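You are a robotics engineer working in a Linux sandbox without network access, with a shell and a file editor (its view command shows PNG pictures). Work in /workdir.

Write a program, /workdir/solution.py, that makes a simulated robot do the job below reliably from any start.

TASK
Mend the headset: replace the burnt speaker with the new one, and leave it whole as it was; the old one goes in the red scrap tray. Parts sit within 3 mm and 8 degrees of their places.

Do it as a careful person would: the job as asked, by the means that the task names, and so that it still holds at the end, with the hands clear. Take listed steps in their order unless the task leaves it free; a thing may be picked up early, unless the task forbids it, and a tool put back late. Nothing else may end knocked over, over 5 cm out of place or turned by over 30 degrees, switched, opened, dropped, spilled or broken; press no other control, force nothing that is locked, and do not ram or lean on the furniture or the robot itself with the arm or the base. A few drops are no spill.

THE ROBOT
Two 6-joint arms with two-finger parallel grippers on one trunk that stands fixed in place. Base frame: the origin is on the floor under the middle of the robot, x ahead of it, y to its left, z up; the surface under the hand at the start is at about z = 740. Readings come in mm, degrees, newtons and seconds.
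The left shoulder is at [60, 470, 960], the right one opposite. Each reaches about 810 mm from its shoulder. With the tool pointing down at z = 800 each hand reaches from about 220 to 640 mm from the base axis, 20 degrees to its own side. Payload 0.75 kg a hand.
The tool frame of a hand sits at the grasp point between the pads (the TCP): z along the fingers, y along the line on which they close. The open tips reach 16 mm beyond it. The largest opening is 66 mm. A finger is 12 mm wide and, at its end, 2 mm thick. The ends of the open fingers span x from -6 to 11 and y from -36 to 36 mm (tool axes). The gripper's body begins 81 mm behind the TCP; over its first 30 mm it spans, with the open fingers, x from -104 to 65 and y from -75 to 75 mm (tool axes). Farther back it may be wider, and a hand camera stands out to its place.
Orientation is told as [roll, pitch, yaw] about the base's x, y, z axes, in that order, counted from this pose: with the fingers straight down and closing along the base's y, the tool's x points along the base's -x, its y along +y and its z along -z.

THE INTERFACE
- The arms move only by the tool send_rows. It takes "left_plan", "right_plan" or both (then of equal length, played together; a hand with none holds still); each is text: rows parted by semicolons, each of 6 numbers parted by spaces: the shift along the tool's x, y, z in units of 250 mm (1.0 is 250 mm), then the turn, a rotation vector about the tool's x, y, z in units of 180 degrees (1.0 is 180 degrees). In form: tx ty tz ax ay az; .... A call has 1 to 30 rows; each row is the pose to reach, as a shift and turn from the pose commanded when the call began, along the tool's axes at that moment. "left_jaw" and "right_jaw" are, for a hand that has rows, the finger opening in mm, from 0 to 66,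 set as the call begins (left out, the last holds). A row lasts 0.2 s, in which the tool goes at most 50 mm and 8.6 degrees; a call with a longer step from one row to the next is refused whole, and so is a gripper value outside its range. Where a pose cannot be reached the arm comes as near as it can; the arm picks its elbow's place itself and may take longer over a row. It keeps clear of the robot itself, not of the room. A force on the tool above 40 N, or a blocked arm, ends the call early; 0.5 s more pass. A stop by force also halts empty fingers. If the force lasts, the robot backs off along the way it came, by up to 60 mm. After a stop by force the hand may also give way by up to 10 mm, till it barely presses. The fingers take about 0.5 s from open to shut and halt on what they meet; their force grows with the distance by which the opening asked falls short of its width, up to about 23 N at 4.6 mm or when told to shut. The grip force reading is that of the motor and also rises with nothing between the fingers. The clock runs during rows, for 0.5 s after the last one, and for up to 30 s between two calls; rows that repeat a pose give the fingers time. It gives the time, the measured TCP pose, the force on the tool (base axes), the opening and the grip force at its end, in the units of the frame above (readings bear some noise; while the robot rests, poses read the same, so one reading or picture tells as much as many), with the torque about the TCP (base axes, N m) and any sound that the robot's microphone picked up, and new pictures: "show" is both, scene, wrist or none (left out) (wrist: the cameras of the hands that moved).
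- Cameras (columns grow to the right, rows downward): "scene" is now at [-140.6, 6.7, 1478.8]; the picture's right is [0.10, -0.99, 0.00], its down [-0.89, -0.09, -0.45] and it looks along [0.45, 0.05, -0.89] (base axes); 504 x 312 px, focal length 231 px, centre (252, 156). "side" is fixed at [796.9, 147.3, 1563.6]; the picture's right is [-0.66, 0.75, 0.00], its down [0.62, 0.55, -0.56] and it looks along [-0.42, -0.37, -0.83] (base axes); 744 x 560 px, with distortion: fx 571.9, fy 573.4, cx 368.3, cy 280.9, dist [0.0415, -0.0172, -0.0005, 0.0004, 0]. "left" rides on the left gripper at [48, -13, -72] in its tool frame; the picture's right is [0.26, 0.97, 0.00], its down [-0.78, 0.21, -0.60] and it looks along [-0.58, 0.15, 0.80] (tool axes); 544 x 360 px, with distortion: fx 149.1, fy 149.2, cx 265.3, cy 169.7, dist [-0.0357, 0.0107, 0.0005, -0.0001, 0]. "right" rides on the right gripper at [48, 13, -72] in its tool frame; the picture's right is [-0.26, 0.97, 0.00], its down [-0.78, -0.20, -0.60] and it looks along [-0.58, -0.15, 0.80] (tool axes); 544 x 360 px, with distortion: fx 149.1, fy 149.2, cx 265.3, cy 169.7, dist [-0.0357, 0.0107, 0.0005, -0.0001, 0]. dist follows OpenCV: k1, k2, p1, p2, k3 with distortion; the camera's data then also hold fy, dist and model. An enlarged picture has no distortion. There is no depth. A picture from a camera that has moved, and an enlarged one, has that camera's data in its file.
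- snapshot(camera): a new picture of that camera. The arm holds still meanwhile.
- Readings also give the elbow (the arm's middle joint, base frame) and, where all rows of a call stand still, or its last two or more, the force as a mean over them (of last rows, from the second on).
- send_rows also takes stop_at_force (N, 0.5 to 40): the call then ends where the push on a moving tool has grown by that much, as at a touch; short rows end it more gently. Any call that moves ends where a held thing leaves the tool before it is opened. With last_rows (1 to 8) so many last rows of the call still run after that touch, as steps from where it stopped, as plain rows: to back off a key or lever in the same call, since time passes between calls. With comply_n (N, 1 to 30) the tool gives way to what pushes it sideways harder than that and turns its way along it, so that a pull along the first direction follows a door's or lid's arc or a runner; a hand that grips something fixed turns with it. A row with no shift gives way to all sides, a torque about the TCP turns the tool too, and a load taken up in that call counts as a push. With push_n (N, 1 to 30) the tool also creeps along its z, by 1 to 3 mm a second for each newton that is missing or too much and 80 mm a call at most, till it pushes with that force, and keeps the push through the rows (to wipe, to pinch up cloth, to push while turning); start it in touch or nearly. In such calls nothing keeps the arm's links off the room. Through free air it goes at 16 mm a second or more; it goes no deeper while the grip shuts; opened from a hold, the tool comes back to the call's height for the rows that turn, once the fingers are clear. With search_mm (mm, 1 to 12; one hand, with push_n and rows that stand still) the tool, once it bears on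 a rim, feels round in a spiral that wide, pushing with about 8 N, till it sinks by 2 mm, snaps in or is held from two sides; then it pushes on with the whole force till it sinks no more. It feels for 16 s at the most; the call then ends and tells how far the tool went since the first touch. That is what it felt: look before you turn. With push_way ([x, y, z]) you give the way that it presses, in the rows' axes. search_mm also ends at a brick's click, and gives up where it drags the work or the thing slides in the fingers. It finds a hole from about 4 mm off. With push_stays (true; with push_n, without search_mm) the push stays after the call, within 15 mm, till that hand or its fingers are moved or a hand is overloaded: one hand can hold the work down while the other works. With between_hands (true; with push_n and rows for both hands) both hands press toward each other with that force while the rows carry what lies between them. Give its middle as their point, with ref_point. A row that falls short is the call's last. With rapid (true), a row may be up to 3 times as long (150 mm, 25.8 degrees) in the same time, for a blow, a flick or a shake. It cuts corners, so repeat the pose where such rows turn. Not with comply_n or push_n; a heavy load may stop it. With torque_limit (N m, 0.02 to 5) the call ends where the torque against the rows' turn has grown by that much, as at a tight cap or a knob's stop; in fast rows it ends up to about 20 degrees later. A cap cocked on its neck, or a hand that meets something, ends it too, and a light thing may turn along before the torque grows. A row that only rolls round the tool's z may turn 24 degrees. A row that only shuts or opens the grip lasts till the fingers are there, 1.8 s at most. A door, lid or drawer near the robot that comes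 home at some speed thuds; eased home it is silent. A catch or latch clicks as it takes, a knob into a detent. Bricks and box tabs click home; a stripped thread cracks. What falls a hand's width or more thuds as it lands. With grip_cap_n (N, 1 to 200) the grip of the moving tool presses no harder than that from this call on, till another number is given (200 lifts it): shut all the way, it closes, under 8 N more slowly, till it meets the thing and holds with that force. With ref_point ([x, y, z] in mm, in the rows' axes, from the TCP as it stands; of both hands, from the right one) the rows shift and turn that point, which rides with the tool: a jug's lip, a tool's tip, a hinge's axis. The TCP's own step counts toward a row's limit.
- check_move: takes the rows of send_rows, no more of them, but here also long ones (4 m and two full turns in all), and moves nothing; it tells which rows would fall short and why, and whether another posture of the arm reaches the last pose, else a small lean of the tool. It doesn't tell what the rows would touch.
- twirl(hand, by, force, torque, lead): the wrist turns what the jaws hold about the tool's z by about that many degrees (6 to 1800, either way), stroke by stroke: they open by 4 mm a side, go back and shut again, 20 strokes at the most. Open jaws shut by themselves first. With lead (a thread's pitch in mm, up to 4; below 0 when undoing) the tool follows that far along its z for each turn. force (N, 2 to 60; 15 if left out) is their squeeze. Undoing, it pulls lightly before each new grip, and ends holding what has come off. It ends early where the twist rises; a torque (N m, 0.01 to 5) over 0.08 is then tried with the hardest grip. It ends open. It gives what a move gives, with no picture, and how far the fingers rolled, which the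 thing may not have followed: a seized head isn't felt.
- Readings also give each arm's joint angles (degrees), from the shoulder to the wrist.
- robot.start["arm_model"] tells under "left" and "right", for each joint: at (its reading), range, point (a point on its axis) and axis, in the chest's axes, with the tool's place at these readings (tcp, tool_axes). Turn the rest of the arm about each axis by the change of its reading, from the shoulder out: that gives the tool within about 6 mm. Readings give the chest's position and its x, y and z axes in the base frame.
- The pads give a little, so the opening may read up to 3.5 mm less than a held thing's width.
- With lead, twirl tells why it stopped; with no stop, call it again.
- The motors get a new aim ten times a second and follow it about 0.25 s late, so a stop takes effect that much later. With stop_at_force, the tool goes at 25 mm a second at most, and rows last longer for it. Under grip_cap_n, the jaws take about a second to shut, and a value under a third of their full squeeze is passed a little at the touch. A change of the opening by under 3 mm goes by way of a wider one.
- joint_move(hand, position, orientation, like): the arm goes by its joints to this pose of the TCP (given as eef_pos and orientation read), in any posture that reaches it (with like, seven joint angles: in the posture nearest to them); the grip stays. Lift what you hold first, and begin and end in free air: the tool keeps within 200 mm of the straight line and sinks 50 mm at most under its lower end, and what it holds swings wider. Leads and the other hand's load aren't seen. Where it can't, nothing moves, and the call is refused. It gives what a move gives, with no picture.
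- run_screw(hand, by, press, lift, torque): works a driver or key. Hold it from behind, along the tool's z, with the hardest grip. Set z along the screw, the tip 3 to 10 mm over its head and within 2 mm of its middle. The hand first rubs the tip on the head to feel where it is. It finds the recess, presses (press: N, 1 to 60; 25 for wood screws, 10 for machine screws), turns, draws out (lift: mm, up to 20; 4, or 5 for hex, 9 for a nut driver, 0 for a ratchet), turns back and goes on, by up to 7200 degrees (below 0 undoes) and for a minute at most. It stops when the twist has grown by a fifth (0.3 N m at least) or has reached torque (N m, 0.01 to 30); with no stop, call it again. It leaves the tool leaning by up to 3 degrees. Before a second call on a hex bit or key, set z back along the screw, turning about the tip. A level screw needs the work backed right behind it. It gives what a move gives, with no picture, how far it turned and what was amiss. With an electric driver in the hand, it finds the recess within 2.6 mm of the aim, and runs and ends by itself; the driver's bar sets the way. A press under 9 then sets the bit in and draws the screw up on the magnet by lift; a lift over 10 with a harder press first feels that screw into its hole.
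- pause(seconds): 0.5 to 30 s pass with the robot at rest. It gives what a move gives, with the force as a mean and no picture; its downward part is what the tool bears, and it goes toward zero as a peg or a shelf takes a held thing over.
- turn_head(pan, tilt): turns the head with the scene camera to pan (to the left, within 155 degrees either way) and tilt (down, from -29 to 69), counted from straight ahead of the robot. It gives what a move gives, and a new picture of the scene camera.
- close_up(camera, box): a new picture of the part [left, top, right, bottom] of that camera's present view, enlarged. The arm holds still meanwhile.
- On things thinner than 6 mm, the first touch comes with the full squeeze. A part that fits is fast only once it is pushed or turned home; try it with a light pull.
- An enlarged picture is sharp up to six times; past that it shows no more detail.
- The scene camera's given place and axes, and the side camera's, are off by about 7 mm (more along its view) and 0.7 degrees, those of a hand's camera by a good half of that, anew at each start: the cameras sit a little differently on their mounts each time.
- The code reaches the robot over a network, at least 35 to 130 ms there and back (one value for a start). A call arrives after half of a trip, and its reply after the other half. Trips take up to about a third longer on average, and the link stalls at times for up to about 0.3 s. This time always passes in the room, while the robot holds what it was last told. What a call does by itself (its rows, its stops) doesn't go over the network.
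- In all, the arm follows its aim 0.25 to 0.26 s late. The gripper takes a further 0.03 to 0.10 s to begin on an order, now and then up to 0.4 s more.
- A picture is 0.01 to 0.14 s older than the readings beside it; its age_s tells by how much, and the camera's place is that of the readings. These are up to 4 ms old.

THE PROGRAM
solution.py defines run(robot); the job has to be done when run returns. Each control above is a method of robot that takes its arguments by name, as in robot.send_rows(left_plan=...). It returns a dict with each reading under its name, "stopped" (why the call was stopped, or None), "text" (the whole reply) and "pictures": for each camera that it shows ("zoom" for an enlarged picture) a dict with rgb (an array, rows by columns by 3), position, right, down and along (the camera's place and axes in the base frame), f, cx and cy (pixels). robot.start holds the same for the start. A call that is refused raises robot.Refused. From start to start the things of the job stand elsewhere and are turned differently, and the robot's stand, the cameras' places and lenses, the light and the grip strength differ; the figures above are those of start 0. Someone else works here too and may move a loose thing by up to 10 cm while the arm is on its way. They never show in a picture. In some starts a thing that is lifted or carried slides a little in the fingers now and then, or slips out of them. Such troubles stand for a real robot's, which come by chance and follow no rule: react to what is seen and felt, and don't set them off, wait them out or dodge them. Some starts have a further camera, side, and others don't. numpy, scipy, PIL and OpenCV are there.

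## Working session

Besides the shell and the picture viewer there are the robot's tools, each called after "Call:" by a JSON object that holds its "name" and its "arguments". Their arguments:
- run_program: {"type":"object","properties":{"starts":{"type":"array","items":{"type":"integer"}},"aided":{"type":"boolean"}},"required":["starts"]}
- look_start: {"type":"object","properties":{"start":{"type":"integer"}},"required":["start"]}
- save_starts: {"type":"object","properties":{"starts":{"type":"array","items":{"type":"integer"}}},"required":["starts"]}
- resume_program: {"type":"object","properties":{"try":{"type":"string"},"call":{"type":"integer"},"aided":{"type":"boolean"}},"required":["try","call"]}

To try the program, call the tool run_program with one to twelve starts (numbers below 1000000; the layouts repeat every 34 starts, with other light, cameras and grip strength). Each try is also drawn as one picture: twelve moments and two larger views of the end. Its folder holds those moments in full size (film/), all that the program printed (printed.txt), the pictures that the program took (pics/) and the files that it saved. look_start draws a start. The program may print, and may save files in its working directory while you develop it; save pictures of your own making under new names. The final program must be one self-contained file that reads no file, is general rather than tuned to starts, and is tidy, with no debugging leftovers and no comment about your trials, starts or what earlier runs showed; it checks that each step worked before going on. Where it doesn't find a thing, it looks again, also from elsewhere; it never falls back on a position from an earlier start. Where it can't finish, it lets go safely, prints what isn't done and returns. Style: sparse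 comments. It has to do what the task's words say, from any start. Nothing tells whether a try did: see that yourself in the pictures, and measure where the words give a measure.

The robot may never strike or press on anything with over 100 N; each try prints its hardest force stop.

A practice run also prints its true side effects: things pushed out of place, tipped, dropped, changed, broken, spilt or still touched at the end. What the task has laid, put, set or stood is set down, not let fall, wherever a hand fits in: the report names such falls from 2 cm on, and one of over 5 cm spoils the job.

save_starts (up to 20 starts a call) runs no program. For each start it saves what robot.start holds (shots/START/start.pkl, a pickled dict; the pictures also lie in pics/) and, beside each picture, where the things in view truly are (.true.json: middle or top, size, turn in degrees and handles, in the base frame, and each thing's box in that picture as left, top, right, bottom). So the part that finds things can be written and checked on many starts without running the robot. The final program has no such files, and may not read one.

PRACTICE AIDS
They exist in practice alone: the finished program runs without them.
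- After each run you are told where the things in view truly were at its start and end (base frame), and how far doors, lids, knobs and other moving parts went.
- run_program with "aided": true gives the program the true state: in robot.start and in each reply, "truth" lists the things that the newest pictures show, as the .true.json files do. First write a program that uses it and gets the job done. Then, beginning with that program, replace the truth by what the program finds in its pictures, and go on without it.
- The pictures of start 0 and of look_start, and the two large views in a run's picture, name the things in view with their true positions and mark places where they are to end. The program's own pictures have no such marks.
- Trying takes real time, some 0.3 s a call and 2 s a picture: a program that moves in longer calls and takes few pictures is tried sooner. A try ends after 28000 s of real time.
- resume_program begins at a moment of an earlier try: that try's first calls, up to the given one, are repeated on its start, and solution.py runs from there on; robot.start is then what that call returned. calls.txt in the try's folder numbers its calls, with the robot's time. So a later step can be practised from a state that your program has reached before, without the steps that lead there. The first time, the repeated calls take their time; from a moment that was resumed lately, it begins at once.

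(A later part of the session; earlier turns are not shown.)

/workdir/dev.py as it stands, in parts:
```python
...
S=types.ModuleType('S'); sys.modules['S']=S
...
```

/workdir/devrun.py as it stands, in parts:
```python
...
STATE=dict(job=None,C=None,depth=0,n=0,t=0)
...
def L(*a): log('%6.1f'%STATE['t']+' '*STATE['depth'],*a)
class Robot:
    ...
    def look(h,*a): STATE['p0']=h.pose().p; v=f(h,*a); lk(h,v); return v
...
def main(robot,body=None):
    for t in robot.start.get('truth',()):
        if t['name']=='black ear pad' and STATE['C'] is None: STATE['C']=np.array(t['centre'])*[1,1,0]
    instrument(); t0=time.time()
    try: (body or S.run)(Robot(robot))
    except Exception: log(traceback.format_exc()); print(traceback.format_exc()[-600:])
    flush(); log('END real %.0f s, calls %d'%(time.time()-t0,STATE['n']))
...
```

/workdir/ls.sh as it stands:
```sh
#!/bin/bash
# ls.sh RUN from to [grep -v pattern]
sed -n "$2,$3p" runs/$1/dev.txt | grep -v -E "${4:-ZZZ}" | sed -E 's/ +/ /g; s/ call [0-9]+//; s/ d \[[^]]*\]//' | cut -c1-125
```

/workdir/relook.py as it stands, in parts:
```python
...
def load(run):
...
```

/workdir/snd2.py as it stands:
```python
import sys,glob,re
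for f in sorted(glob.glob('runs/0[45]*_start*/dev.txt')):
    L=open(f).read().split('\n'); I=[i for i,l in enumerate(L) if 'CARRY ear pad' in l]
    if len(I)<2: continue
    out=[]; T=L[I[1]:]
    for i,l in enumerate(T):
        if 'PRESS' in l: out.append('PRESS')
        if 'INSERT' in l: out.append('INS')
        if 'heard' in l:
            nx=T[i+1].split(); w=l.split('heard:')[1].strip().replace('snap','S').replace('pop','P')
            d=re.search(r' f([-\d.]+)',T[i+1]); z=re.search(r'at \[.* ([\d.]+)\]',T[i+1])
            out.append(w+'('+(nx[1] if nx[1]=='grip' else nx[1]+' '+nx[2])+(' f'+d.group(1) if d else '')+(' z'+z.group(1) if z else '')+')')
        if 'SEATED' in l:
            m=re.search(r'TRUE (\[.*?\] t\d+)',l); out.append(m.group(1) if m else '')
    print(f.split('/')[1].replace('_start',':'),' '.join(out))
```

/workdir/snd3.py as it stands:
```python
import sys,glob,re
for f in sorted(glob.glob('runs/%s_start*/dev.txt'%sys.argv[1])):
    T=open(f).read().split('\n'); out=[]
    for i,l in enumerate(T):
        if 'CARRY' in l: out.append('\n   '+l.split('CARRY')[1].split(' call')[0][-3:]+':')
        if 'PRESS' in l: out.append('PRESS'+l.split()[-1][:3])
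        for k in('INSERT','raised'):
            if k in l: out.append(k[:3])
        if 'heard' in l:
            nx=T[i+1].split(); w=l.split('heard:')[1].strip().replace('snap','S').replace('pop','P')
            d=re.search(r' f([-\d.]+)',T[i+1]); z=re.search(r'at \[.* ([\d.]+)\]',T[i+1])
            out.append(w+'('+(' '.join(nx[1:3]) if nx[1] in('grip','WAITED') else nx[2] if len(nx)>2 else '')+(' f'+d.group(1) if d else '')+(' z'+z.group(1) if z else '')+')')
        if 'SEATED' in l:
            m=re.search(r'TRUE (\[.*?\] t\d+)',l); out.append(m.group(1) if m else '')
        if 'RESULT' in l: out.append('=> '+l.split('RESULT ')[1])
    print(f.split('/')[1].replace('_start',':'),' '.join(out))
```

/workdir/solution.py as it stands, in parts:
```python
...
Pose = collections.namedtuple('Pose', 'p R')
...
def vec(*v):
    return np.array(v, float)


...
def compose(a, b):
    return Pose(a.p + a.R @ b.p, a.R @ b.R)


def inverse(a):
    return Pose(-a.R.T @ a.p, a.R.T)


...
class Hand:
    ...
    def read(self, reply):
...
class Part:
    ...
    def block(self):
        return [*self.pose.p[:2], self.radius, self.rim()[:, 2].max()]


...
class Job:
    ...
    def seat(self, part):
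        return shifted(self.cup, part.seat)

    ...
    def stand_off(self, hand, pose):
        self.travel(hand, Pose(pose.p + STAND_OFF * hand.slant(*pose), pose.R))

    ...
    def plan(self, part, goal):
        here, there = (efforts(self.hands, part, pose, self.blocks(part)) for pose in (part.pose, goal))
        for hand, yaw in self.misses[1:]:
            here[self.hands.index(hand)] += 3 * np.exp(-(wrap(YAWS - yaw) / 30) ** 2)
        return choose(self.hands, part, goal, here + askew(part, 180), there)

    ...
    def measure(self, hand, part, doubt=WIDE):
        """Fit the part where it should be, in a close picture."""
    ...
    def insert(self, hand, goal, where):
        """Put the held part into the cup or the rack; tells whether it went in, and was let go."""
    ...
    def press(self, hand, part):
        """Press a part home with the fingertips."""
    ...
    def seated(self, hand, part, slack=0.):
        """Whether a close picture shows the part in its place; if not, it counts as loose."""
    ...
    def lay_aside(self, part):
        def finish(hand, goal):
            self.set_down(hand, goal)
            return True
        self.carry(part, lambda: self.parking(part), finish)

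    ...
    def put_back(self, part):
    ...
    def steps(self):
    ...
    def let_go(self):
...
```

```bash
cd /workdir && cat src/d_parts.py src/e_plan.py
```

```text
# ---------------------------------------------------------------- the look of the parts

ANY, DARK, RED, ORANGE, BLUE = (0, 0, 0), (0, 0, -1), (1, -1, 0), (1, 0, -1), (0, -2, 2)
SPOKES = circle(0, 1, 72)[:, 0]
CORNERS = 23. * np.array([(1, 1, 0), (-1, 1, 0), (-1, -1, 0), (1, -1, 0)])
RACK_HOLES = np.outer((-60, -20, 20, 60), (0, 1, 0))
GRILLE = np.array([n * heading(90 + 360 * k / n) for n in (6, 12, 18) for k in range(n)])
PIN_GRIP = 6.
Solid = collections.namedtuple('Solid', 'profile tint hollow at', defaults=(ANY, False, HERE))
Lines = collections.namedtuple('Lines', 'edges tint', defaults=(ANY,))
Circles = collections.namedtuple('Circles', 'radius z middles tint', defaults=(np.zeros((1, 3)), ANY))

# A shape lists turned solids (corners r, z about the part's middle) and circles on them, the upper ones first.
ARC = SPOKES[:19:2, :2]
CUSHION = np.r_[(ARC ** .64 * (8.15, 14) + (35.85, -1))[2:], ARC ** .72 * (-8.15, 13) + (35.85, 0), [(43.8, 4)]]
PAD = [Solid(CUSHION, ANY, True),
       Solid(np.concatenate([CUSHION] + [ARC ** .5 * (s, -12.5) + (35.85, -.5) for s in (-8.15, 8.15)]), ANY, True)]
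PAD_ON_CUP = [Solid(np.r_[CUSHION, [(27.5, .5)]], ANY, True)]
SCREEN = [Solid([(27.25, 3.5), (27.25, -3.3)], RED)]
GASKET = [Solid([(23.2, 3.5), (23.1, -3.6), (16.65, 2.5), (16.65, 3.4)], ORANGE, True)]
SPEAKER = [Circles(7.55, 6.6), Circles(17.4, 7), Solid([(18.2, 6.55), (20, 5.3), (19.9, -.9)])]
PIN, HELD_PIN = ([Circles(3.82, z + 9.4), Solid([(3.85, z + 9.4), (4.45, z + 8.6), (4.42, z + .5)]),
                  Solid([(1.95, z + .5), (1.9, z - 7.9), (1, z - 9.35)])] for z in (0, -PIN_GRIP))
LAID, FLIPPED = Pose(vec(-5, 0, 0), rot([0, 90, 0])), Pose(5 * UP, rot([0, 180, 0]))
LYING_PIN, FLIPPED_PIN = ([PIN[k]._replace(at=at) for k in order] for at, order in ((LAID, (1, 2)), (FLIPPED, (2, 1))))
PLATE = [Circles(1.53, 6, GRILLE), Solid([(25.25, 5.75), (25.5, -3.4)]), Circles(3, -3.45, CORNERS),
         Solid([(39.05, -3.75), (39.05, -5.6)], BLUE)]
RACK_TOP = [Circles(3.15, 0, RACK_HOLES), Circles(2.35, -1.2, RACK_HOLES, DARK),
            Lines(rectangle((0, 0, 0), (22, 142), 0, (100, 12)))]
CUP = [Circles(2.25, -.3, CORNERS), Circles(28.05, 0), Circles(41.5, 0)]
CUP_BODY = [Solid([(43, 0), (43, -10)])]
CRADLE = [Solid([(46.85, 4.5), (46.85, -4.5)], ORANGE)]


def pin_heads(middles):
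    return [Circles(3.82, 9.4, middles)] + [PIN[1]._replace(at=shifted(HERE, p)) for p in middles]


def silhouette(solid, view):
    """The outline of a solid, seen in the frame of its part; it is then covered in the view."""
    profile, view = np.array(solid.profile, float), view.within(solid.at)
    rings, middle = SPOKES[:, None] * profile[:, :1] + UP * profile[:, 1:], UP * profile[:, 1].mean()
    points = rings.reshape(-1, 3)
    lines = [points[cv2.convexHull(np.float32(view.project(points)), returnPoints=False)[:, 0]]]
    if solid.hollow:
        sight = profile @ (1, 1j) - (SPOKES @ view.p + 1j * view.p[2])[:, None]
        angle = np.angle(sight / sight.mean(1, keepdims=True)) * np.sign((view.p - middle)[2])
        lines.append(rings[np.arange(len(rings)), angle.argmin(1)])
    edges, outlines = [], []
    for line, out in zip(lines, ((1, 1, 1), (-1, -1, 0))):
        line = line[np.arange(-1, len(line))]
        uv = view.project(line)
        way = np.r_[0, np.linalg.norm(np.diff(uv, axis=0), axis=1).cumsum()]
        count = int(np.clip(way[-1] / 5, 12, 80))
        at = (np.arange(count) + .5) * way[-1] / count
        P, ahead = (np.transpose([np.interp(at + d, way, c) for c in line.T]) for d in (0, .01))
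        edge = np.stack([P, unit(ahead - P), unit((P - middle) * out)], 1)[view.shows(view.project(P))]
        edges.append(edge @ solid.at.R.T + np.outer((1, 0, 0), solid.at.p))
        outlines.append(uv.round().astype(np.int32))
    cv2.fillPoly(view.free, outlines, 0)
    cv2.polylines(view.free, outlines, True, 0, 2)
    return np.concatenate(edges)


def trace(shape, view, pose, front=()):
    """The edges of a part that the parts in front leave in view (in its own frame), and their tints."""
    free = view.free.copy()
    for pieces, at in list(front) + [(shape, pose)]:
        found, local = [], view.within(at)
        local.free = free
        for piece in pieces:
            if isinstance(piece, Solid):
                edges = silhouette(piece, local)
            elif isinstance(piece, Lines):
                edges = piece.edges[local.shows(local.project(piece.edges[:, 0]))]
            else:
                # Blur makes tiny holes look smaller than they are.
                radius = piece.radius - (piece.radius < 2) * 1.2 / max(view.scale(at.p), 2.5)
                count = int(np.clip(radius * view.scale(at.p) * 1.2, 6, 72))
                edges = np.tile(circle(UP * piece.z, radius, count), (len(piece.middles), 1, 1))
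                edges[:, 0] += np.repeat(piece.middles, count, 0)
                edges = edges[local.shows(local.project(edges[:, 0])) & (local.p[2] > piece.z + 5)]
            found.append((edges, np.tile(vec(*piece.tint), (len(edges), 1))))
    return [np.concatenate(part) for part in zip(*found)]


def moved(pose, x):
    return Pose(pose.p + x[:3], rot(x[3:]) @ pose.R)


def scan(shape, view, pose, steps, grain, front=()):
    """How well the picture matches the part after each of these small moves."""
    edges, tints = trace(shape, view, pose, front)
    if len(edges) < 10:
        return np.zeros(len(steps))
    keep = np.linspace(0, len(edges) - 1, min(len(edges), 120)).astype(int)
    n = view.within(pose).normals(edges[keep])[1]
    uv, J = jacobian(lambda x: view.within(moved(pose, x)).project(edges[keep, 0]), np.zeros(6))
    uv = uv + np.moveaxis(J @ steps.T, -1, 0)
    blur = max(.7, .4 * grain * view.scale(pose.p))
    image = view.tones(round(blur * 2) / 2)
    drop = contrast(sample(image, uv - 1.3 * blur * n) - sample(image, uv + 1.3 * blur * n), tints[keep])
    return (np.tanh(drop / .25) * view.shows(uv)).sum(1) / max(len(keep), 30)


def settle(shape, view, pose, doubt, x, front=()):
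    """Fit a part to the picture from the move x on; gives its pose and the share of its edges that were found."""
    info, scale = np.diag(doubt ** -2), view.scale(pose.p)
    for span in np.maximum(vec(1.6, 1, .6, .4) * scale, 1.5):
        edges, tints = trace(shape, view, moved(pose, x), front)
        if len(edges) < 15:
            return pose, 0.
        uv, n = view.within(moved(pose, x)).normals(edges)
        seen, drop = find_steps(view.tones(0), uv, n, span, max(1, span / 6), tints)
        ok = (drop > .06) & view.shows(seen)
        if ok.sum() < 8:
            return pose, 0.

        def miss(y):
            return ((view.within(moved(pose, y)).project(edges[ok, 0]) - seen[ok]) * n[ok]).sum(1)
        x, _ = robust_fit(miss, x, 0 * x, info, span / 3, max(.5, span / 5) * np.sqrt(ok.sum() / 20), 3)
    return moved(pose, x), (abs(miss(x)) < max(.8, .25 * scale)).sum() / len(edges)


def grid(reach, grain):
    axes = [np.linspace(-r, r, 2 * int(round(r / g)) + 1) * (r > g / 2) for r, g in zip(reach, grain)]
    return np.stack(np.meshgrid(*axes), -1).reshape(-1, len(reach))


def peaks(steps, score, count, apart):
    for _ in range(count):
        best = steps[score.argmax()]
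        yield best
        score = np.where(np.linalg.norm(steps - best, axis=1) < apart, -1, score)


def fit(shape, view, pose, doubt, front=(), grain=None):
    """Like settle, from a guess that is off by up to twice the doubt (mm and degrees)."""
    doubt = vec(*doubt)
    side = max(1., doubt[:2].max() / 3)
    steps = grid(2 * doubt, grain or (side, side, 4, 90, 90, 4))
    score = scan(shape, view, pose, steps, side, front) - .005 * ((steps / doubt) ** 2).sum(1)
    fits = []
    for x in peaks(steps, score, 3, 2.5 * side):
        fits.append(settle(shape, view, pose, doubt, x, front))
        if fits[-1][1] > .85:
            break
    return max(fits, key=lambda result: result[1])


def ground(P):
    return np.where(on_board(P), BOARD_Z, TABLE_Z)


def resting(P, height):
    """The ways in which a part may lie there: flat, or tipped over the board's edge."""
    yield Pose(vec(P[0], P[1], ground(P) + height / 2), np.eye(3))
    out = abs(P[:2] - BOARD_MIDDLE[:2]) - BOARD_SIZE / 2
    if -20 < out.max() < 35:
        k = out.argmax()
        axis = np.cross(UP, np.eye(3)[k] * np.sign(P[k] - BOARD_MIDDLE[k]))
        for tilt in (18, 38):
            yield Pose(vec(P[0], P[1], TABLE_Z + height / 2 + tilt / 6), rot(axis * tilt))


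def toned(part, view, pose, steps=np.zeros((1, 3))):
    """After each of these shifts, whether the picture is white there if the part is, and not if it is dark."""
    ring = (SPOKES[::6] * part.radius * .72 + UP * (part.height / 2 if part.lie is None else 1.5)) @ pose.R.T + pose.p
    rgb = sample(view.rgb, view.project(ring + steps[:, None]))
    return part.tone * (np.quantile(2 * rgb.min(-1) - rgb.max(-1), .3, 1) - 85) >= 0


def search(part, view, poses):
    """Where the picture may show the part, within 20 mm of these poses, with the share of its edges found there."""
    shifts, found = grid((20, 20, 0, 0, 0, 0), (2.5,) * 6), []
    for pose in poses:
        if view.shows(view.project(pose.p)) and view.scale(pose.p) > .45:
            steps = shifts[toned(part, view, pose, shifts[:, :3])]
            for turned in part.turned(pose) * (len(steps) > 0):
                score = scan(part.shape, view, turned, steps, 2.5)
                found.append((score.max(), moved(turned, steps[score.argmax()])))
    best = []
    for _, pose in sorted(found, key=lambda result: -result[0]):
        if len(best) < 14 and sum(norm(view.project(pose.p) - view.project(p)) < 6 for p, _ in best) < 3:
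            best.append(pose)
    return [fit(part.shape, view, pose, part.doubt(2.5)) for pose in best]


def find_tray(view, middle, half):
    """The middle of the tray's floor and how sure that is."""
    rgb, seen, P = overhead(view, middle, np.add(half, 50), BOARD_Z + 9, .5)
    votes = np.where(rgb[..., 0] > 1.7 * rgb[..., 1:].max(-1) + 25, 1, -1) * seen.astype(np.float32)
    offsets, best = grid((66, 66), (2, 2)), (0, None)
    for yaw in range(0, 90, 10):
        square = abs(offsets @ rot([0, 0, yaw])[:2, :2]).max(1).reshape(67, 67)
        kernel = ((square < 44) * 1. - ((square > 48) & (square < 58))).astype(np.float32)
        score = cv2.filter2D(votes, -1, kernel / abs(kernel).sum(), borderType=cv2.BORDER_CONSTANT)
        if score.max() > best[0]:
            best = score.max(), P.reshape(-1, 3)[score.argmax()]
    if best[0] < .4:
        return None, 0
    floor = ground(best[1]) + 4
    return view.on_plane(view.project(best[1]), floor + 5)[0] - 5 * UP, best[0]


# ---------------------------------------------------------------- choosing a grip

class Part:
    """A part of the headset. Its pose is that of its middle, which seat counts from the cup's face.

    It goes in by depth, from within so much of a point that is ahead of its place, as seen from the hand.
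    The fingers open to opening, and take it with their tips hold over its middle.
    A match with a picture is fair or good by the share of edges found. Its forms stand in for it while it is upset.
    """
    snaps, spins, within, ahead, turns = False, False, .8, 0, (0,)
    tone, fair, good, forms, lie = 0, .54, .83, (), None

    def __init__(self, name, shape, radius, height, seat, depth, width, opening, hold, **traits):
        self.name, self.shape, self.radius, self.height, self.seat, self.depth = name, shape, radius, height, seat, depth
        self.width, self.opening, self.hold = width, opening, hold
        self.pose, self.where, self.tugs, self.upset = Pose(UP * CUP_Z + seat, np.eye(3)), 'cup', 0, None
        vars(self).update(traits)

    def like(self, **traits):
        other = copy.copy(self)
        vars(other).update(traits)
        return other

    def turned(self, pose):
        return [Pose(pose.p, pose.R @ rot([0, 0, turn])) for turn in self.turns]

    def doubt(self, aside):
        return vec(aside, aside, 3, 8, 8, 15 if len(self.turns) > 1 else .1)

    def rim(self, pose=None, margin=0):
        p, R = pose or self.pose
        return np.concatenate([SPOKES[::6] * (self.radius + margin) + UP * s * self.height / 2
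                               for s in (-1, 1)]) @ R.T + p

    def block(self):
        return [*self.pose.p[:2], self.radius, self.rim()[:, 2].max()]


CUP_Z = 767.
BEAM_X, BEAM_Z = 177., 833.
YAWS = np.arange(0, 360, 10)
LEANS = np.arange(-24, 37, 4)
Grip = collections.namedtuple('Grip', 'cost hand held goal')


def hand_points(gap):
    points = [(65, y, -88) for y in (-30, 0, 30)] + [(-104, y, -97) for y in (-40, 0, 40)]
    points += [(x, y, -97) for x in (-30, 30) for y in (-75, 75)]
    for d in (0, 3, 6, 9, 14, 22, 32, 44, 56):
        section = [(4.9 + .2 * d, 0), (-4.9 - .36 * d, 0), (0, 0), (4.9 + .2 * d, 2 + .44 * d),
                   (-4.9 - .36 * d, 2 + .44 * d), (0, 2 + .44 * d)]
        points += [(x, s * (gap / 2 + y), -d) for x, y in section for s in (-1, 1)]
    return np.array(points, float)


def holds(part):
    """Ways to hold a level part: the fingertips' places and turns about its middle (kind by yaw), and their costs."""
    is_pin = part.shape is PIN
    sides = (-36, 36) if part.radius > 40 else (0,) if part.lie is None else (0, -2.5, 2.5)
    p, R, cost = [], [], []
    for lean, side, ahead in itertools.product(LEANS, sides, (-3, -1.5, 0, 1.5, 3, 4.5) if is_pin else (0,)):
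        sin, cos = np.sin(np.radians(lean)), np.cos(np.radians(lean))
        off_pad = abs(ahead * cos - 3 * sin) * is_pin
        if off_pad < 3.6:
            p.append(vec(ahead, side, part.hold + 3.5 * abs(sin) * (not is_pin)))
            R.append(tool(0, lean))
            cost.append(((lean - (16 if is_pin else 4)) / 14) ** 2 + (off_pad / 1.8) ** 2 + abs(side) * (part.radius < 40))
    turns = np.array([rot([0, 0, yaw]) for yaw in YAWS])
    return np.einsum('yij,kj->kyi', turns, p), np.einsum('yij,kjl->kyil', turns, R), np.array(cost)[:, None]


def crowding(part, p, R, blocks):
    """The cost of how near the hand comes to other things in these poses."""
    points = np.concatenate([hand_points(part.opening), hand_points(part.width)[12:40]])
    P = (p[..., None, :] + points @ np.swapaxes(R, -1, -2)).astype(np.float32)
    low = (P[..., 2] - ground(P)).min(-1)
    clear = np.full(p.shape[:-1], 9.)
    for x, y, radius, top in blocks[np.linalg.norm(blocks[:, :2] - p[0, 0, :2], axis=1) < blocks[:, 2] + 170]:
        gap = np.maximum(np.hypot(P[..., 0] - x, P[..., 1] - y) - radius, 2 * (P[..., 2] - top))
        clear = np.minimum(clear, gap.min(-1))
    return ((4 - clear).clip(0) / 1.7) ** 2 + 30 * (1 - clear).clip(0) + 30 * (.3 - low).clip(0)


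def strain(hand, p, R):
    """The cost of these poses to the arm: a long reach, a wrist twisted far or hardly bent, the robot's beam near."""
    body = (p[..., None, :] + hand_points(0)[:10] @ np.swapaxes(R, -1, -2)) @ hand.board.R.T + hand.board.p
    clear = np.maximum(body[..., 0] - BEAM_X, body[..., 2] - BEAM_Z).min(-1)
    arm = p - R[..., 2] * WRIST - hand.shoulder()
    reach = np.linalg.norm(arm, axis=-1)
    twist = np.degrees(np.arccos((unit(arm[..., :2]) * -unit(R[..., :2, 0])).sum(-1).clip(-1, 1)))
    pitch = np.arcsin(arm[..., 2:] / reach[..., None]) - np.arccos((reach[..., None] / ARM).clip(0, 1))
    forearm = unit(arm * (1, 1, 0)) * np.cos(pitch) + UP * np.sin(pitch)
    bend = np.degrees(np.arccos((forearm * R[..., 2]).sum(-1).clip(-1, 1)))
    return (((reach - 540).clip(0) / 18) ** 2 + 3 * (reach - 588).clip(0) + (twist / 90) ** 2 + (twist - 150).clip(0)
            + ((32 - bend).clip(0) / 6) ** 2 + ((30 - clear).clip(0) / 6) ** 2)


def efforts(hands, part, pose, blocks):
    """For each hand, the cost of each hold on the part in this pose."""
    p, R, cost = holds(part)
    tilt = level(pose.R)[0]
    p, R = p @ tilt.T + pose.p, tilt @ R
    slant = np.degrees(np.arccos(-R[..., 2, 2].clip(-1, 1)))
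    cost = cost / 2 + crowding(part, p, R, blocks) + ((slant - 25).clip(0) / 8) ** 2 + (8 * R[..., 2, 1]) ** 2
    return np.array([cost + strain(hand, p, R) for hand in hands])


def askew(part, period):
    """For a part that must be taken one way, the cost of each yaw of the hand."""
    return 0 if part.lie is None else (wrap(YAWS - level(part.pose.R)[1] - part.lie, period) / 9) ** 2


def choose(hands, part, goal, here, there):
    """The cheapest grip that suits both ends of a carry; the goal is turned to suit it, if the part spins."""
    p, R, _ = holds(part)
    yaw = level(part.pose.R)[1]
    turns = wrap(YAWS) if part.spins else [wrap(level(goal.R)[1] - yaw)]
    total = np.stack([here + np.roll(there, -int(round(turn / 10)), -1) + abs(turn) / 120 for turn in turns], -1)
    for index in np.argsort(total, axis=None)[:60]:
        h, kind, k, t = np.unravel_index(index, total.shape)
        held = inverse(compose(Pose(np.zeros(3), rot([0, 0, -yaw])), Pose(p[kind, k], R[kind, k])))
        end = Pose(goal.p, level(goal.R)[0] @ rot([0, 0, yaw + turns[t]]))
        if all(hands[h].solve(*compose(pose, inverse(held))) is not None for pose in (part.pose, end)):
            return Grip(total[h, kind, k, t], hands[h], held, end)
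    return Grip(np.inf, None, None, None)
```

```bash
cd /workdir && python3 - <<'E'
import json,glob
f=sorted(glob.glob('shots/2/pics/*true.json'))[0]
for t in json.load(open(f))[:6] if isinstance(json.load(open(f)),list) else list(json.load(open(f)).items())[:3]: print(str(t)[:400])
E
for s in 204 205 209 215 216 220 222 227 230 231 235 236; do echo "== $s"; grep -E "SEATED" runs/052_start$s/dev.txt | tail -7 | sed -E 's/ +/ /g; s/perch.*//' | cut -c1-150; done | head -60
```

```text
('time_s', 0.0)
('things', [{'name': 'new speaker', 'centre': [324.0, -85.0, 758.0], 'size': [40.0, 40.0, 14.0], 'yaw': -99.0, 'tilt': 0, 'foot_top_z': [751.0, 765.0], 'box': [140, 52, 166, 78]}, {'name': 'red dust screen', 'centre': [423.0, 20.0, 777.0], 'size': [55.0, 55.0, 7.0], 'yaw': -90.0, 'tilt': 0, 'foot_top_z': [773.0, 781.0], 'box': [190, 118, 213, 132]}, {'name': 'black ear pad', 'centre': [423.0, 20.0
== 204
 702.7 SEATED True [-0.7 -0.6 777.4] t[0.5 0.1] y-1.1 TRUE [1 0 775] t1 y-91.0 cup [-0.7 -0.5 771.4] t[0.5 0.1] y-1.1 
 750.1 SEATED True [22.8 -20.8 773.0] t[0.7 -0.4] y-0.7 TRUE [24 -23 772] t2 y-113.0 cup [0.0 2.5 770.6] t[0.7 -0.4] y-0.7 
 810.5 SEATED True [-24.1 -22.7 772.4] t[0.8 -0.6] y-1.9 TRUE [-22 -22 772] t1 y-82.0 cup [-0.3 -0.5 770.4] t[0.8 -0.6] y-1.9 
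 861.3 SEATED True [-22.7 24.3 772.5] t[0.6 -1.3] y-1.1 TRUE [-22 25 772] t2 y-106.0 cup [-0.1 0.9 770.3] t[0.6 -1.3] y-1.1 
 912.2 SEATED True [24.5 21.5 774.6] t[0.6 -0.8] y-1.2 TRUE [25 24 772] t3 y-95.0 cup [1.0 -1.0 771.6] t[0.6 -0.8] y-1.2 
 946.8 SEATED True [-0.2 -0.2 782.1] t[-0.3 -0.3] y-1.0 TRUE [1 1 780] t1 y-90.0 cup [-0.2 -0.3 772.1] t[-0.3 -0.3] y-1.0 
1004.5 SEATED True [-0.5 -0.3 785.9] t[-0.3 -0.3] y-1.0 TRUE [1 1 782] t1 y-91.0 cup [-0.4 -0.4 772.9] t[-0.3 -0.3] y-1.0 
== 205
 735.9 SEATED True [22.5 -23.2 772.9] t[0.7 -0.3] y-1.3 TRUE [24 -22 772] t1 y-100.0 cup [0.1 0.4 770.6] t[0.7 -0.3] y-1.3 
 854.4 SEATED False [-23.8 -20.6 770.8] t[0.0 -6.8] y-1.7 TRUE [-33 -11 775] t89 y156.0 cup [1.6 1.4 771.4] t[0.8 -0.7] y-3.3 
1093.2 SEATED True [-22.7 -22.4 773.0] t[0.7 -0.8] y-0.5 TRUE [-23 -22 770] t3 y-4.0 cup [0.6 0.4 771.1] t[0.7 -0.8] y-0.5 
1135.1 SEATED True [-23.2 24.6 772.7] t[0.5 -1.1] y-1.0 TRUE [-22 25 771] t2 y-83.0 cup [-0.6 1.2 770.4] t[0.5 -1.1] y-1.0 
1201.3 SEATED True [24.2 22.6 773.5] t[0.8 -0.9] y-1.2 TRUE [25 24 771] t1 y-65.0 cup [0.8 0.1 770.3] t[0.8 -0.9] y-1.2 
1242.0 SEATED True [-0.3 -0.7 780.6] t[-0.3 -0.5] y-1.6 TRUE [1 1 779] t1 y-91.0 cup [-0.2 -0.8 770.6] t[-0.3 -0.5] y-1.6 
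1288.4 SEATED True [-0.2 -0.9 783.9] t[-0.3 -0.5] y-1.6 TRUE [1 1 782] t1 y-88.0 cup [-0.1 -1.0 770.9] t[-0.3 -0.5] y-1.6 
== 209
 622.3 SEATED True [-0.2 1.1 777.0] t[0.6 -0.0] y-1.4 TRUE [0 1 775] t0 y-92.0 cup [-0.2 1.1 771.0] t[0.6 -0.0] y-1.4 
 741.9 SEATED True [22.6 -21.7 773.8] t[0.5 0.2] y-2.5 TRUE [24 -22 772] t1 y-82.0 cup [0.6 2.3 771.6] t[0.5 0.2] y-2.5 
 784.3 SEATED True [-23.5 -22.5 773.5] t[0.6 -0.8] y-1.7 TRUE [-22 -21 771] t1 y-6.0 cup [0.2 -0.2 771.5] t[0.6 -0.8] y-1.7 
 827.5 SEATED True [-22.1 25.2 773.6] t[0.6 -0.4] y-1.4 TRUE [-21 25 773] t2 y-102.0 cup [0.4 1.6 771.1] t[0.6 -0.4] y-1.4 
 875.6 SEATED True [25.0 24.0 774.0] t[0.3 -0.2] y-1.4 TRUE [25 25 773] t1 y-72.0 cup [1.4 1.6 771.3] t[0.3 -0.2] y-1.4 
 908.3 SEATED True [0.3 1.3 781.1] t[1.0 0.1] y-1.5 TRUE [1 2 779] t0 y-91.0 cup [0.3 1.5 771.1] t[1.0 0.1] y-1.5 
 943.6 SEATED True [0.5 1.4 784.3] t[1.0 0.1] y-1.5 TRUE [1 2 782] t1 y-94.0 cup [0.5 1.6 771.3] t[1.0 0.1] y-1.5 
== 215
 921.0 SEATED True [0.2 0.8 776.9] t[1.0 0.1] y-1.1 TRUE [1 1 775] t1 y-91.0 cup [0.2 0.9 770.9] t[1.0 0.1] y-1.1 
1055.7 SEATED True [23.6 -22.2 773.7] t[0.6 0.4] y-1.5 TRUE [24 -22 771] t1 y-97.0 cup [1.2 1.4 771.6] t[0.6 0.4] y-1.5 
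1116.4 SEATED True [-24.0 -21.8 773.5] t[0.5 0.2] y-1.6 TRUE [-22 -21 772] t2 y156.0 cup [-0.4 0.6 771.1] t[0.5 0.2] y-1.6 
1166.4 SEATED True [-22.2 25.3 773.3] t[0.4 -0.1] y-1.2 TRUE [-21 26 772] t2 y-81.0 cup [0.3 1.8 770.7] t[0.4 -0.1] y-1.2 
1206.8 SEATED True [25.2 24.3 773.7] t[0.4 0.1] y-1.5 TRUE [25 25 772] t1 y-92.0 cup [1.6 1.9 771.1] t[0.4 0.1] y-1.5 
1247.8 SEATED True [0.5 -0.2 781.0] t[0.2 0.4] y-1.5 TRUE [1 2 779] t1 y-91.0 cup [0.5 -0.2 771.0] t[0.2 0.4] y-1.5 
1286.5 SEATED True [0.1 0.3 784.2] t[0.2 0.4] y-1.5 TRUE [2 2 782] t1 y-95.0 cup [-0.0 0.4 771.2] t[0.2 0.4] y-1.5 
== 216
 638.1 SEATED True [-0.9 1.0 776.9] t[1.0 -0.1] y-0.7 TRUE [0 2 775] t1 y-91.0 cup [-0.9 1.1 770.9] t[1.0 -0.1] y-0.7 
 687.5 SEATED True [21.9 -22.9 772.7] t[1.0 -0.4] y-2.1 TRUE [24 -22 772] t2 y-79.0 cup [-0.3 0.9 770.5] t[1.0 -0.4] y-2.1 
 751.3 SEATED True [-23.5 -23.6 772.6] t[1.1 -1.1] y-0.6 TRUE [-23 -21 772] t1 y-12.0 cup [-0.2 -0.8 771.0] t[1.1 -1.1] y-0.6 
 811.7 SEATED True [-22.7 24.9 773.0] t[0.7 -1.0] y-1.0 TRUE [-22 25 772] t1 y-117.0 cup [-0.1 1.5 770.6] t[0.7 -1.0] y-1.0 
 855.9 SEATED True [24.6 23.2 773.1] t[0.5 -0.9] y-0.9 TRUE [24 24 773] t2 y-89.0 cup [1.3 0.6 770.1] t[0.5 -0.9] y-0.9 
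 898.2 SEATED True [-0.2 0.7 780.9] t[1.1 -0.6] y-1.4 TRUE [0 1 779] t1 y-91.0 cup [-0.1 0.9 770.9] t[1.1 -0.6] y-1.4 
 940.2 SEATED True [-0.3 0.8 783.2] t[1.1 -0.6] y-1.4 TRUE [1 1 782] t1 y-92.0 cup [-0.1 1.0 770.2] t[1.1 -0.6] y-1.4 
== 220
 620.5 SEATED True [-0.1 0.5 776.8] t[0.9 0.2] y-1.0 TRUE [1 1 775] t1 y-91.0 cup [-0.1 0.6 770.8] t[0.9 0.2] y-1.0 
 666.9 SEATED True [22.1 -24.3 772.8] t[1.0 -0.1] y-0.9 TRUE [24 -23 772] t1 y-81.0 cup [-0.5 -0.9 770.7] t[1.0 -0.1] y-0.9 
 713.2 SEATED True [-24.2 -22.4 772.7] t[1.1 -0.9] y-1.9 TRUE [-23 -22 772] t1 y20.0 cup [-0.4 -0.1 771.0] t[1.1 -0.9] y-1.9 
 767.2 SEATED True [-22.7 24.4 773.3] t[0.4 -0.6] y-1.3 TRUE [-22 25 772] t2 y-112.0 cup [-0.2 0.9 770.9] t[0.4 -0.6] y-1.3 
 805.3 SEATED True [23.8 23.8 773.2] t[0.4 -0.5] y-0.9 TRUE [25 24 772] t1 y-89.0 cup [0.5 1.2 770.3] t[0.4 -0.5] y-0.9 
 839.0 SEATED True [-0.6 0.5 781.0] t[0.6 -0.6] y-1.3 TRUE [1 1 779] t1 y-92.0 cup [-0.5 0.6 771.0] t[0.6 -0.6] y-1.3 
 882.2 SEATED True [-0.3 0.9 783.6] t[0.6 -0.6] y-1.3 TRUE [1 1 782] t1 y-96.0 cup [-0.2 1.1 770.6] t[0.6 -0.6] y-1.3 
== 222
 531.2 SEATED True [-0.7 0.4 777.1] t[0.9 0.1] y-0.4 TRUE [0 1 775] t1 y-91.0 cup [-0.7 0.5 771.1] t[0.9 0.1] y-0.4 
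 575.9 SEATED True [22.6 -23.3 772.6] t[1.1 -0.1] y-0.6 TRUE [23 -23 771] t1 y-81.0 cup [-0.1 -0.0 770.5] t[1.1 -0.1] y-0.6 
 624.1 SEATED True [-22.7 -23.1 772.9] t[0.7 0.0] y-0.8 TRUE [-23 -22 771] t0 y-92.0 cup [0.7 -0.5 770.7] t[0.7 0.0] y-0.8 
 664.8 SEATED True [-22.7 24.4 773.1] t[0.9 -0.8] y-1.0 TRUE [-22 25 772] t1 y-77.0 cup [-0.0 1.0 770.5] t[0.9 -0.8] y-1.0 
 720.9 SEATED True [24.4 23.6 773.6] t[0.5 -0.1] y-0.8 TRUE [25 24 772] t1 y-94.0 cup [1.1 0.9 770.8] t[0.5 -0.1] y-0.8 
 755.9 SEATED True [0.3 1.0 781.5] t[1.3 -0.1] y-1.3 TRUE [1 1 779] t1 y-89.0 cup [0.3 1.2 771.5] t[1.3 -0.1] y-1.3 
 818.8 SEATED True [0.1 0.9 784.0] t[1.3 -0.1] y-1.3 TRUE [2 -1 784] t1 y-94.0 cup [0.1 1.1 771.0] t[1.3 -0.1] y-1.3 
== 227
 703.0 SEATED True [-0.3 1.2 777.0] t[1.0 0.0] y-0.8 TRUE [1 2 775] t1 y-91.0 cup [-0.3 1.3 771.0] t[1.0 0.0] y-0.8 
 765.4 SEATED True [22.1 -22.9 772.7] t[0.9 -0.3] y-0.5 TRUE [24 -22 772] t2 y-127.0 cup [-0.7 0.3 770.4] t[0.9 -0.3] y-0.5 
 819.7 SEATED True [-23.0 -22.4 772.6] t[1.0 -0.6] y-0.6 TRUE [-23 -21 772] t2 y-100.0 cup [0.3 0.4 770.8] t[1.0 -0.6] y-0.6 
```

```bash
cd /workdir && grep -h "heard" runs/05[2-4]*/dev.txt | sed -E 's/^ *[0-9.]+ *//' | sort | uniq -c | sort -rn | head; grep -n "CARRY ear" runs/052_start2{09,22,15}/dev.txt; n=$(grep -n "CARRY ear" runs/052_start222/dev.txt | tail -1 | cut -d: -f1); ./ls.sh 052_start222 $((n+45)) $((n+140)) "zoom|fit " | tail -62
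```

```text
    138 !!  heard: pop
    129 !!  heard: snap
runs/052_start209/dev.txt:11:   4.7 === CARRY ear pad call 6
runs/052_start209/dev.txt:1814: 908.3 === CARRY ear pad call 1103
runs/052_start222/dev.txt:11:   5.0 === CARRY ear pad call 6
runs/052_start222/dev.txt:1464: 755.9 === CARRY ear pad call 893
runs/052_start215/dev.txt:11:   5.2 === CARRY ear pad call 6
runs/052_start215/dev.txt:2373:1247.8 === CARRY ear pad call 1416
 783.3 held [0.6 -35.9 0.5] up 5 [0.5 0.2 799.0] t[1.7 0.3] y-1.4 TRUE [1 1 798] t1 y-94.0
 784.5 l glide [0.0 -0.0 -2.7] miss [0.0 -0.0 0.5] at [24.5 26.8 798.9] 
 785.3 l glide [0.0 -0.0 -2.8] miss [0.2 -0.2 -0.3] at [24.8 26.5 795.8] 
 786.1 l glide [0.0 -0.0 -2.7] miss [-0.2 -1.0 0.8] at [24.5 25.6 793.9] 
 787.0 l glide [0.0 -0.0 -2.2] miss [0.1 0.1 0.0] at [24.7 25.7 791.7] 
 787.8 l glide [0.0 -0.0 -2.2] miss [0.3 -0.3 0.3] at [24.9 25.4 789.8] 
 788.6 l glide [0.0 -0.0 -2.4] miss [0.2 -0.2 0.5] at [25.1 25.1 787.9] 
 789.3 l glide [0.0 -0.0 -1.5] miss [0.1 0.2 0.7] at [25.2 25.4 787.1] 
 790.1 l glide [-1.8 2.6 -2.1] miss [2.1 -2.7 1.3] at [25.5 25.3 786.2] LOADED
 790.1 lowered, short 1.3
 791.7 grip 29 -> 28.7
 793.3 l go [24.5 27.0 789.3] miss [-1.1 -0.0 -0.7] 
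 794.1 l go [24.5 27.0 809.3] miss [-1.0 -0.4 -0.8] 
 794.1 PRESS ['ear pad']
 794.9 l go [23.4 26.6 812.4] miss [0.0 0.6 -0.8] 
 795.8 l go [9.2 -2.0 826.8] miss [-2.5 -0.4 -2.7] 
 796.6 l go [9.2 -2.0 826.8] miss [-1.2 0.3 -1.4] 
 798.2 grip 66 -> 65.7
 798.2 CLOSE_IN
 799.0 l go [6.6 -2.1 817.8] miss [0.2 0.8 -0.9] 
 799.8 l glide [-1.9 -0.9 -5.1] miss [-0.3 -0.2 -0.5] at [4.6 -2.4 811.2] 
 800.6 l glide [-1.1 0.1 -4.5] miss [0.3 0.4 -0.4] at [3.8 -1.9 806.4] 
 801.4 l glide [0.0 -0.0 -2.9] miss [-0.4 -0.5 -0.2] at [3.4 -2.4 803.3] 
 802.2 l glide [0.0 -0.0 -2.8] miss [-0.1 -0.1 0.4] at [3.3 -2.5 801.0] 
 803.0 l glide [0.0 -0.0 -3.2] miss [0.2 0.2 -0.5] at [3.5 -2.3 797.3] 
 803.0 lowered, short -0.5
 803.0 work -1 24
 803.8 l go [3.5 -2.3 795.5] miss [0.2 -0.3 1.2] f1.0 F[2 -2 2]
 804.6 l go [3.5 -2.3 794.9] miss [0.3 -0.5 2.0] f2.2 F[1 -1 7]
 805.4 l go [3.5 -2.3 795.1] miss [0.4 -0.4 1.5] f4.2 F[-2 4 8]
 806.2 l go [3.5 -2.3 794.8] miss [0.5 -0.4 1.7] f5.7 F[0 0 11]
 806.9 l go [3.5 -2.3 794.7] miss [0.5 -0.4 1.7] f7.4 F[-1 1 17]
 807.7 l go [3.5 -2.3 794.6] miss [0.6 -0.4 1.8] f9.1 F[-1 0 16]
 808.5 l go [3.5 -2.3 794.6] miss [0.7 -0.6 1.8] f10.9 F[0 -1 21]
 809.3 l go [3.5 -2.3 794.6] miss [0.7 -0.4 1.8] f12.7 F[-1 0 20]
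 810.1 l go [3.5 -2.3 794.6] miss [0.7 -0.4 1.7] f14.5 F[-1 2 20]
 810.9 l go [3.5 -2.3 794.5] miss [0.7 -0.4 1.8] f16.2 F[-0 -2 23]
 811.6 l go [3.5 -2.3 794.5] miss [0.7 -0.4 1.8] f18.0 F[1 -2 30]
 812.4 l go [3.5 -2.3 794.5] miss [0.7 -0.3 1.8] f19.8 F[-0 -0 24]
 813.2 l go [3.5 -2.3 794.5] miss [0.7 -0.3 1.7] f21.6 F[1 -2 26]
 814.0 !! heard: snap
 814.0 l go [3.5 -2.3 794.4] miss [0.7 -0.3 1.8] f23.3 F[1 -3 35]
 814.8 !! heard: pop
 814.8 l go [3.5 -2.3 796.2] miss [0.4 -0.2 0.5] f0.0 
 814.8 work -> True
 816.4 l go [3.9 -2.6 802.7] miss [-0.1 -0.0 -1.0] 
 817.2 l go [3.9 -2.6 814.7] miss [0.1 -0.1 -1.0] 
 818.8 grip 32 -> 31.7
 818.8 SEATED True [0.1 0.9 784.0] t[1.3 -0.1] y-1.3 TRUE [2 -1 784] t1 y-94.0 cup [0.1 1.1 771.0] t[1.3 -0.1] y-1.3 perch [1
 818.8 LET GO
 820.0 l go [3.7 -3.1 850.0] miss [-0.7 -0.5 -0.3] 
 822.1 l go [-47.3 414.1 930.0] miss [0.7 -0.3 4.9] 
END real 1808 s, calls 968
```

```bash
cd /workdir && python3 snd3.py 054 | cut -c1-150 | head -30; python3 snd2.py | cut -c1-130 | head -50
```

```text
054:209 
   pad: P(go f-1.0) 
   een: P(go f-4.6) 
   een: INS S(glide z774.4)  
   pad: INS PRESSpad S(go f2.7)  
   pad: rai P(go f-9.5) 
   een: P(go f-2.9) 
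   een: INS S(glide z777.6)  
   pad: INS S(glide z785.4) 
054:220 
   pad: P(go f-5.7) 
   een: P(go f-2.6) 
   een: INS S(glide z777.4)  
   pad: INS S(glide z784.8)  
   pad: P(go f-8.0) 
   een: P(go f-6.1) 
   een: INS S(glide z776.6)  
   pad: INS S(glide z786.3) 
054:227 
   pad: P(go f-2.7) 
   een: P(go f-5.0) 
   een: INS S(glide z777.3)  
   pad: INS PRESSpad  
   pad: INS PRESSpad S(go f10.1)  
   pad: P(go f-6.4) 
   een: P(go f-5.0) 
   een: INS S(glide z776.3)  
   pad: INS PRESSpad S(glide z794.8) 
054:230 
   pad: P(go f-5.2) 
044:12 INS PRESS S(l go f1.0)
044:2 INS S(l glide z786.3)
045:0 INS S(r glide z785.8)
045:1 INS S(r glide z783.7)
045:13 INS S(l glide z787.2)
045:5 INS PRESS S(l go f1.5) P(l go f0.0)
045:7 INS PRESS S(l go f0.8)
046:11 INS S(r glide z784.4) [1 1 782] t1
046:12 INS S(l glide z786.6) P(grip) [1 2 782] t0
046:16 INS S(l glide z786.3) P(grip) [0 2 782] t1
046:2 INS S(l glide z785.9) [1 1 782] t1
046:24 INS S(l glide z786.0) [1 1 782] t1
046:27 INS PRESS S(l go f1.0) P(l go f0.0) [1 2 783] t0
046:3 INS S(l glide z785.5) [1 1 782] t1
046:31 INS S(l glide z786.8) [1 1 782] t1
046:8 INS PRESS S(r go f7.3) [1 2 782] t0
050:140 INS S(l glide z787.1) P(grip) [1 1 782] t1
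050:141 INS S(l glide z785.5) [1 1 782] t0
050:142 INS S(l glide z791.1) P(grip) [1 2 782] t0
050:145 INS INS S(l glide z786.2) P(grip) [2 2 782] t1
050:146 INS S(l glide z785.8) [0 1 782] t1
050:147 INS PRESS S(r go f9.8) [0 1 782] t1
050:150 INS S(l glide z786.4) [5 -17 782] t2
050:155 INS S(l glide z784.6) [1 2 782] t0
050:157 INS S(l glide z784.6) P(grip) [1 1 782] t1
051:115 INS S(l glide z786.5) [1 1 782] t1
051:136 INS S(r glide z785.3) [-3 3 782] t1
051:151 INS S(l glide z785.2) P(grip) [1 1 782] t1
051:161 INS S(l glide z786.0) [1 1 782] t1
051:164 INS S(l glide z785.0) [1 1 782] t1
051:165 INS S(l glide z785.0) P(grip) [1 1 782] t1
051:166 INS S(l glide z786.1) P(grip) [2 2 783] t0
051:170 INS S(r glide z785.5) [1 2 782] t0
051:181 INS S(r glide z784.3) P(grip) [2 2 782] t0
052:204 INS PRESS S(r go f9.9) P(r go) [1 1 782] t1
052:205 INS S(r glide z783.7) [1 1 782] t1
052:209 INS S(l glide z786.1) P(grip) [1 2 782] t1
052:215 INS S(r glide z785.3) [2 2 782] t1
052:216 INS S(l glide z785.8) [1 1 782] t1
052:220 INS S(l glide z784.8) P(grip) [1 1 782] t1
052:222 INS PRESS S(l go f23.3) P(l go f0.0) [2 -1 784] t1
052:227 INS S(l glide z785.4) P(grip) [1 1 782] t1
052:230 INS S(l glide z785.5) P(grip) [0 1 782] t1
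052:231 INS S(l glide z786.1) P(grip) [1 2 782] t0
052:235 INS S(l glide z785.6) P(grip) [1 1 782] t1
052:236 INS S(l glide z785.8) P(grip) [1 1 782] t1
053:205 P(r go f-1.0) INS [0 0 781] t0 PRESS S(r go f0.2) [0 0 780] t0 P(grip) INS [0 0 781] t0 PRESS S(r go f1.2) [0 0 780] t0
053:209 P(l go f-1.0) INS [0 0 781] t0 PRESS S(l go f3.0) [0 0 780] t0 P(l go f-10.3) INS S(WAITED gripped) [0 0 782] t1
053:220 P(l go f-1.0) INS [0 -1 781] t0 PRESS S(l go f2.2) [-1 0 780] t0 P(l go f-1.9) INS [-1 3 782] t1 PRESS [-1 2 782] t1 PRESS
053:227 P(grip) S(grip) INS P(l go) S(WAITED gripped) [0 0 782] t1 P(l go f-8.7) INS [0 1 783] t1 PRESS S(l go f1.8) [0 1 782] t1
```

```bash
cd /workdir && cat > exp_pop.py <<'E'
import sys; sys.path.insert(0,'/workdir')
import devrun, numpy as np
from devrun import S, L, F
def last(h):
    w=[x for x in h.heard.replace(',',' ').replace('heard:',' ').split() if x in('snap','pop')]
    return w[-1] if w else None
def push(job,part):
    grip=job.plan(part,job.seat(part)); hand=grip.hand
    p,R=S.compose(part.pose,S.inverse(grip.held))
    job.stand_off(hand,S.Pose(S.vec(p[0],p[1],part.block()[3]+3.5),R)); job.look(hand); job.measure(hand,part)
    job.press(hand,part)
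def body(robot):
    job=S.Job(robot); devrun.STATE['cap']=2200
    rel=S.Job.release
    def release(j,h,part):
        if part is j.pad and part.where=='cup':
            h.read(robot.pause(seconds=2)); L('WAITED gripped')
        rel(j,h,part)
    S.Job.release=release
    for name,step in job.steps(): step()
    def check():
        h=[h for h in job.hands if h.out][0]; r=last(h)
        L('RESULT',r)
        if r=='pop':
            job.press(h,job.screen); job.press(h,job.pad); job.seated(h,job.pad,1); job.pad.where='cup'
        return r
    r=check()
    job.pad.tugs=job.screen.tugs=0
    job.lay_aside(job.pad); job.lay_aside(job.screen)
    if r=='pop':
        for pin in job.pins: push(job,pin)
    job.put_back(job.screen); job.put_back(job.pad)
    check()
    job.let_go()
def run(robot): devrun.main(robot,body)
E
cp exp_pop.py solution.py; python3 -c "import exp_pop"
```

```text
(no output)
```

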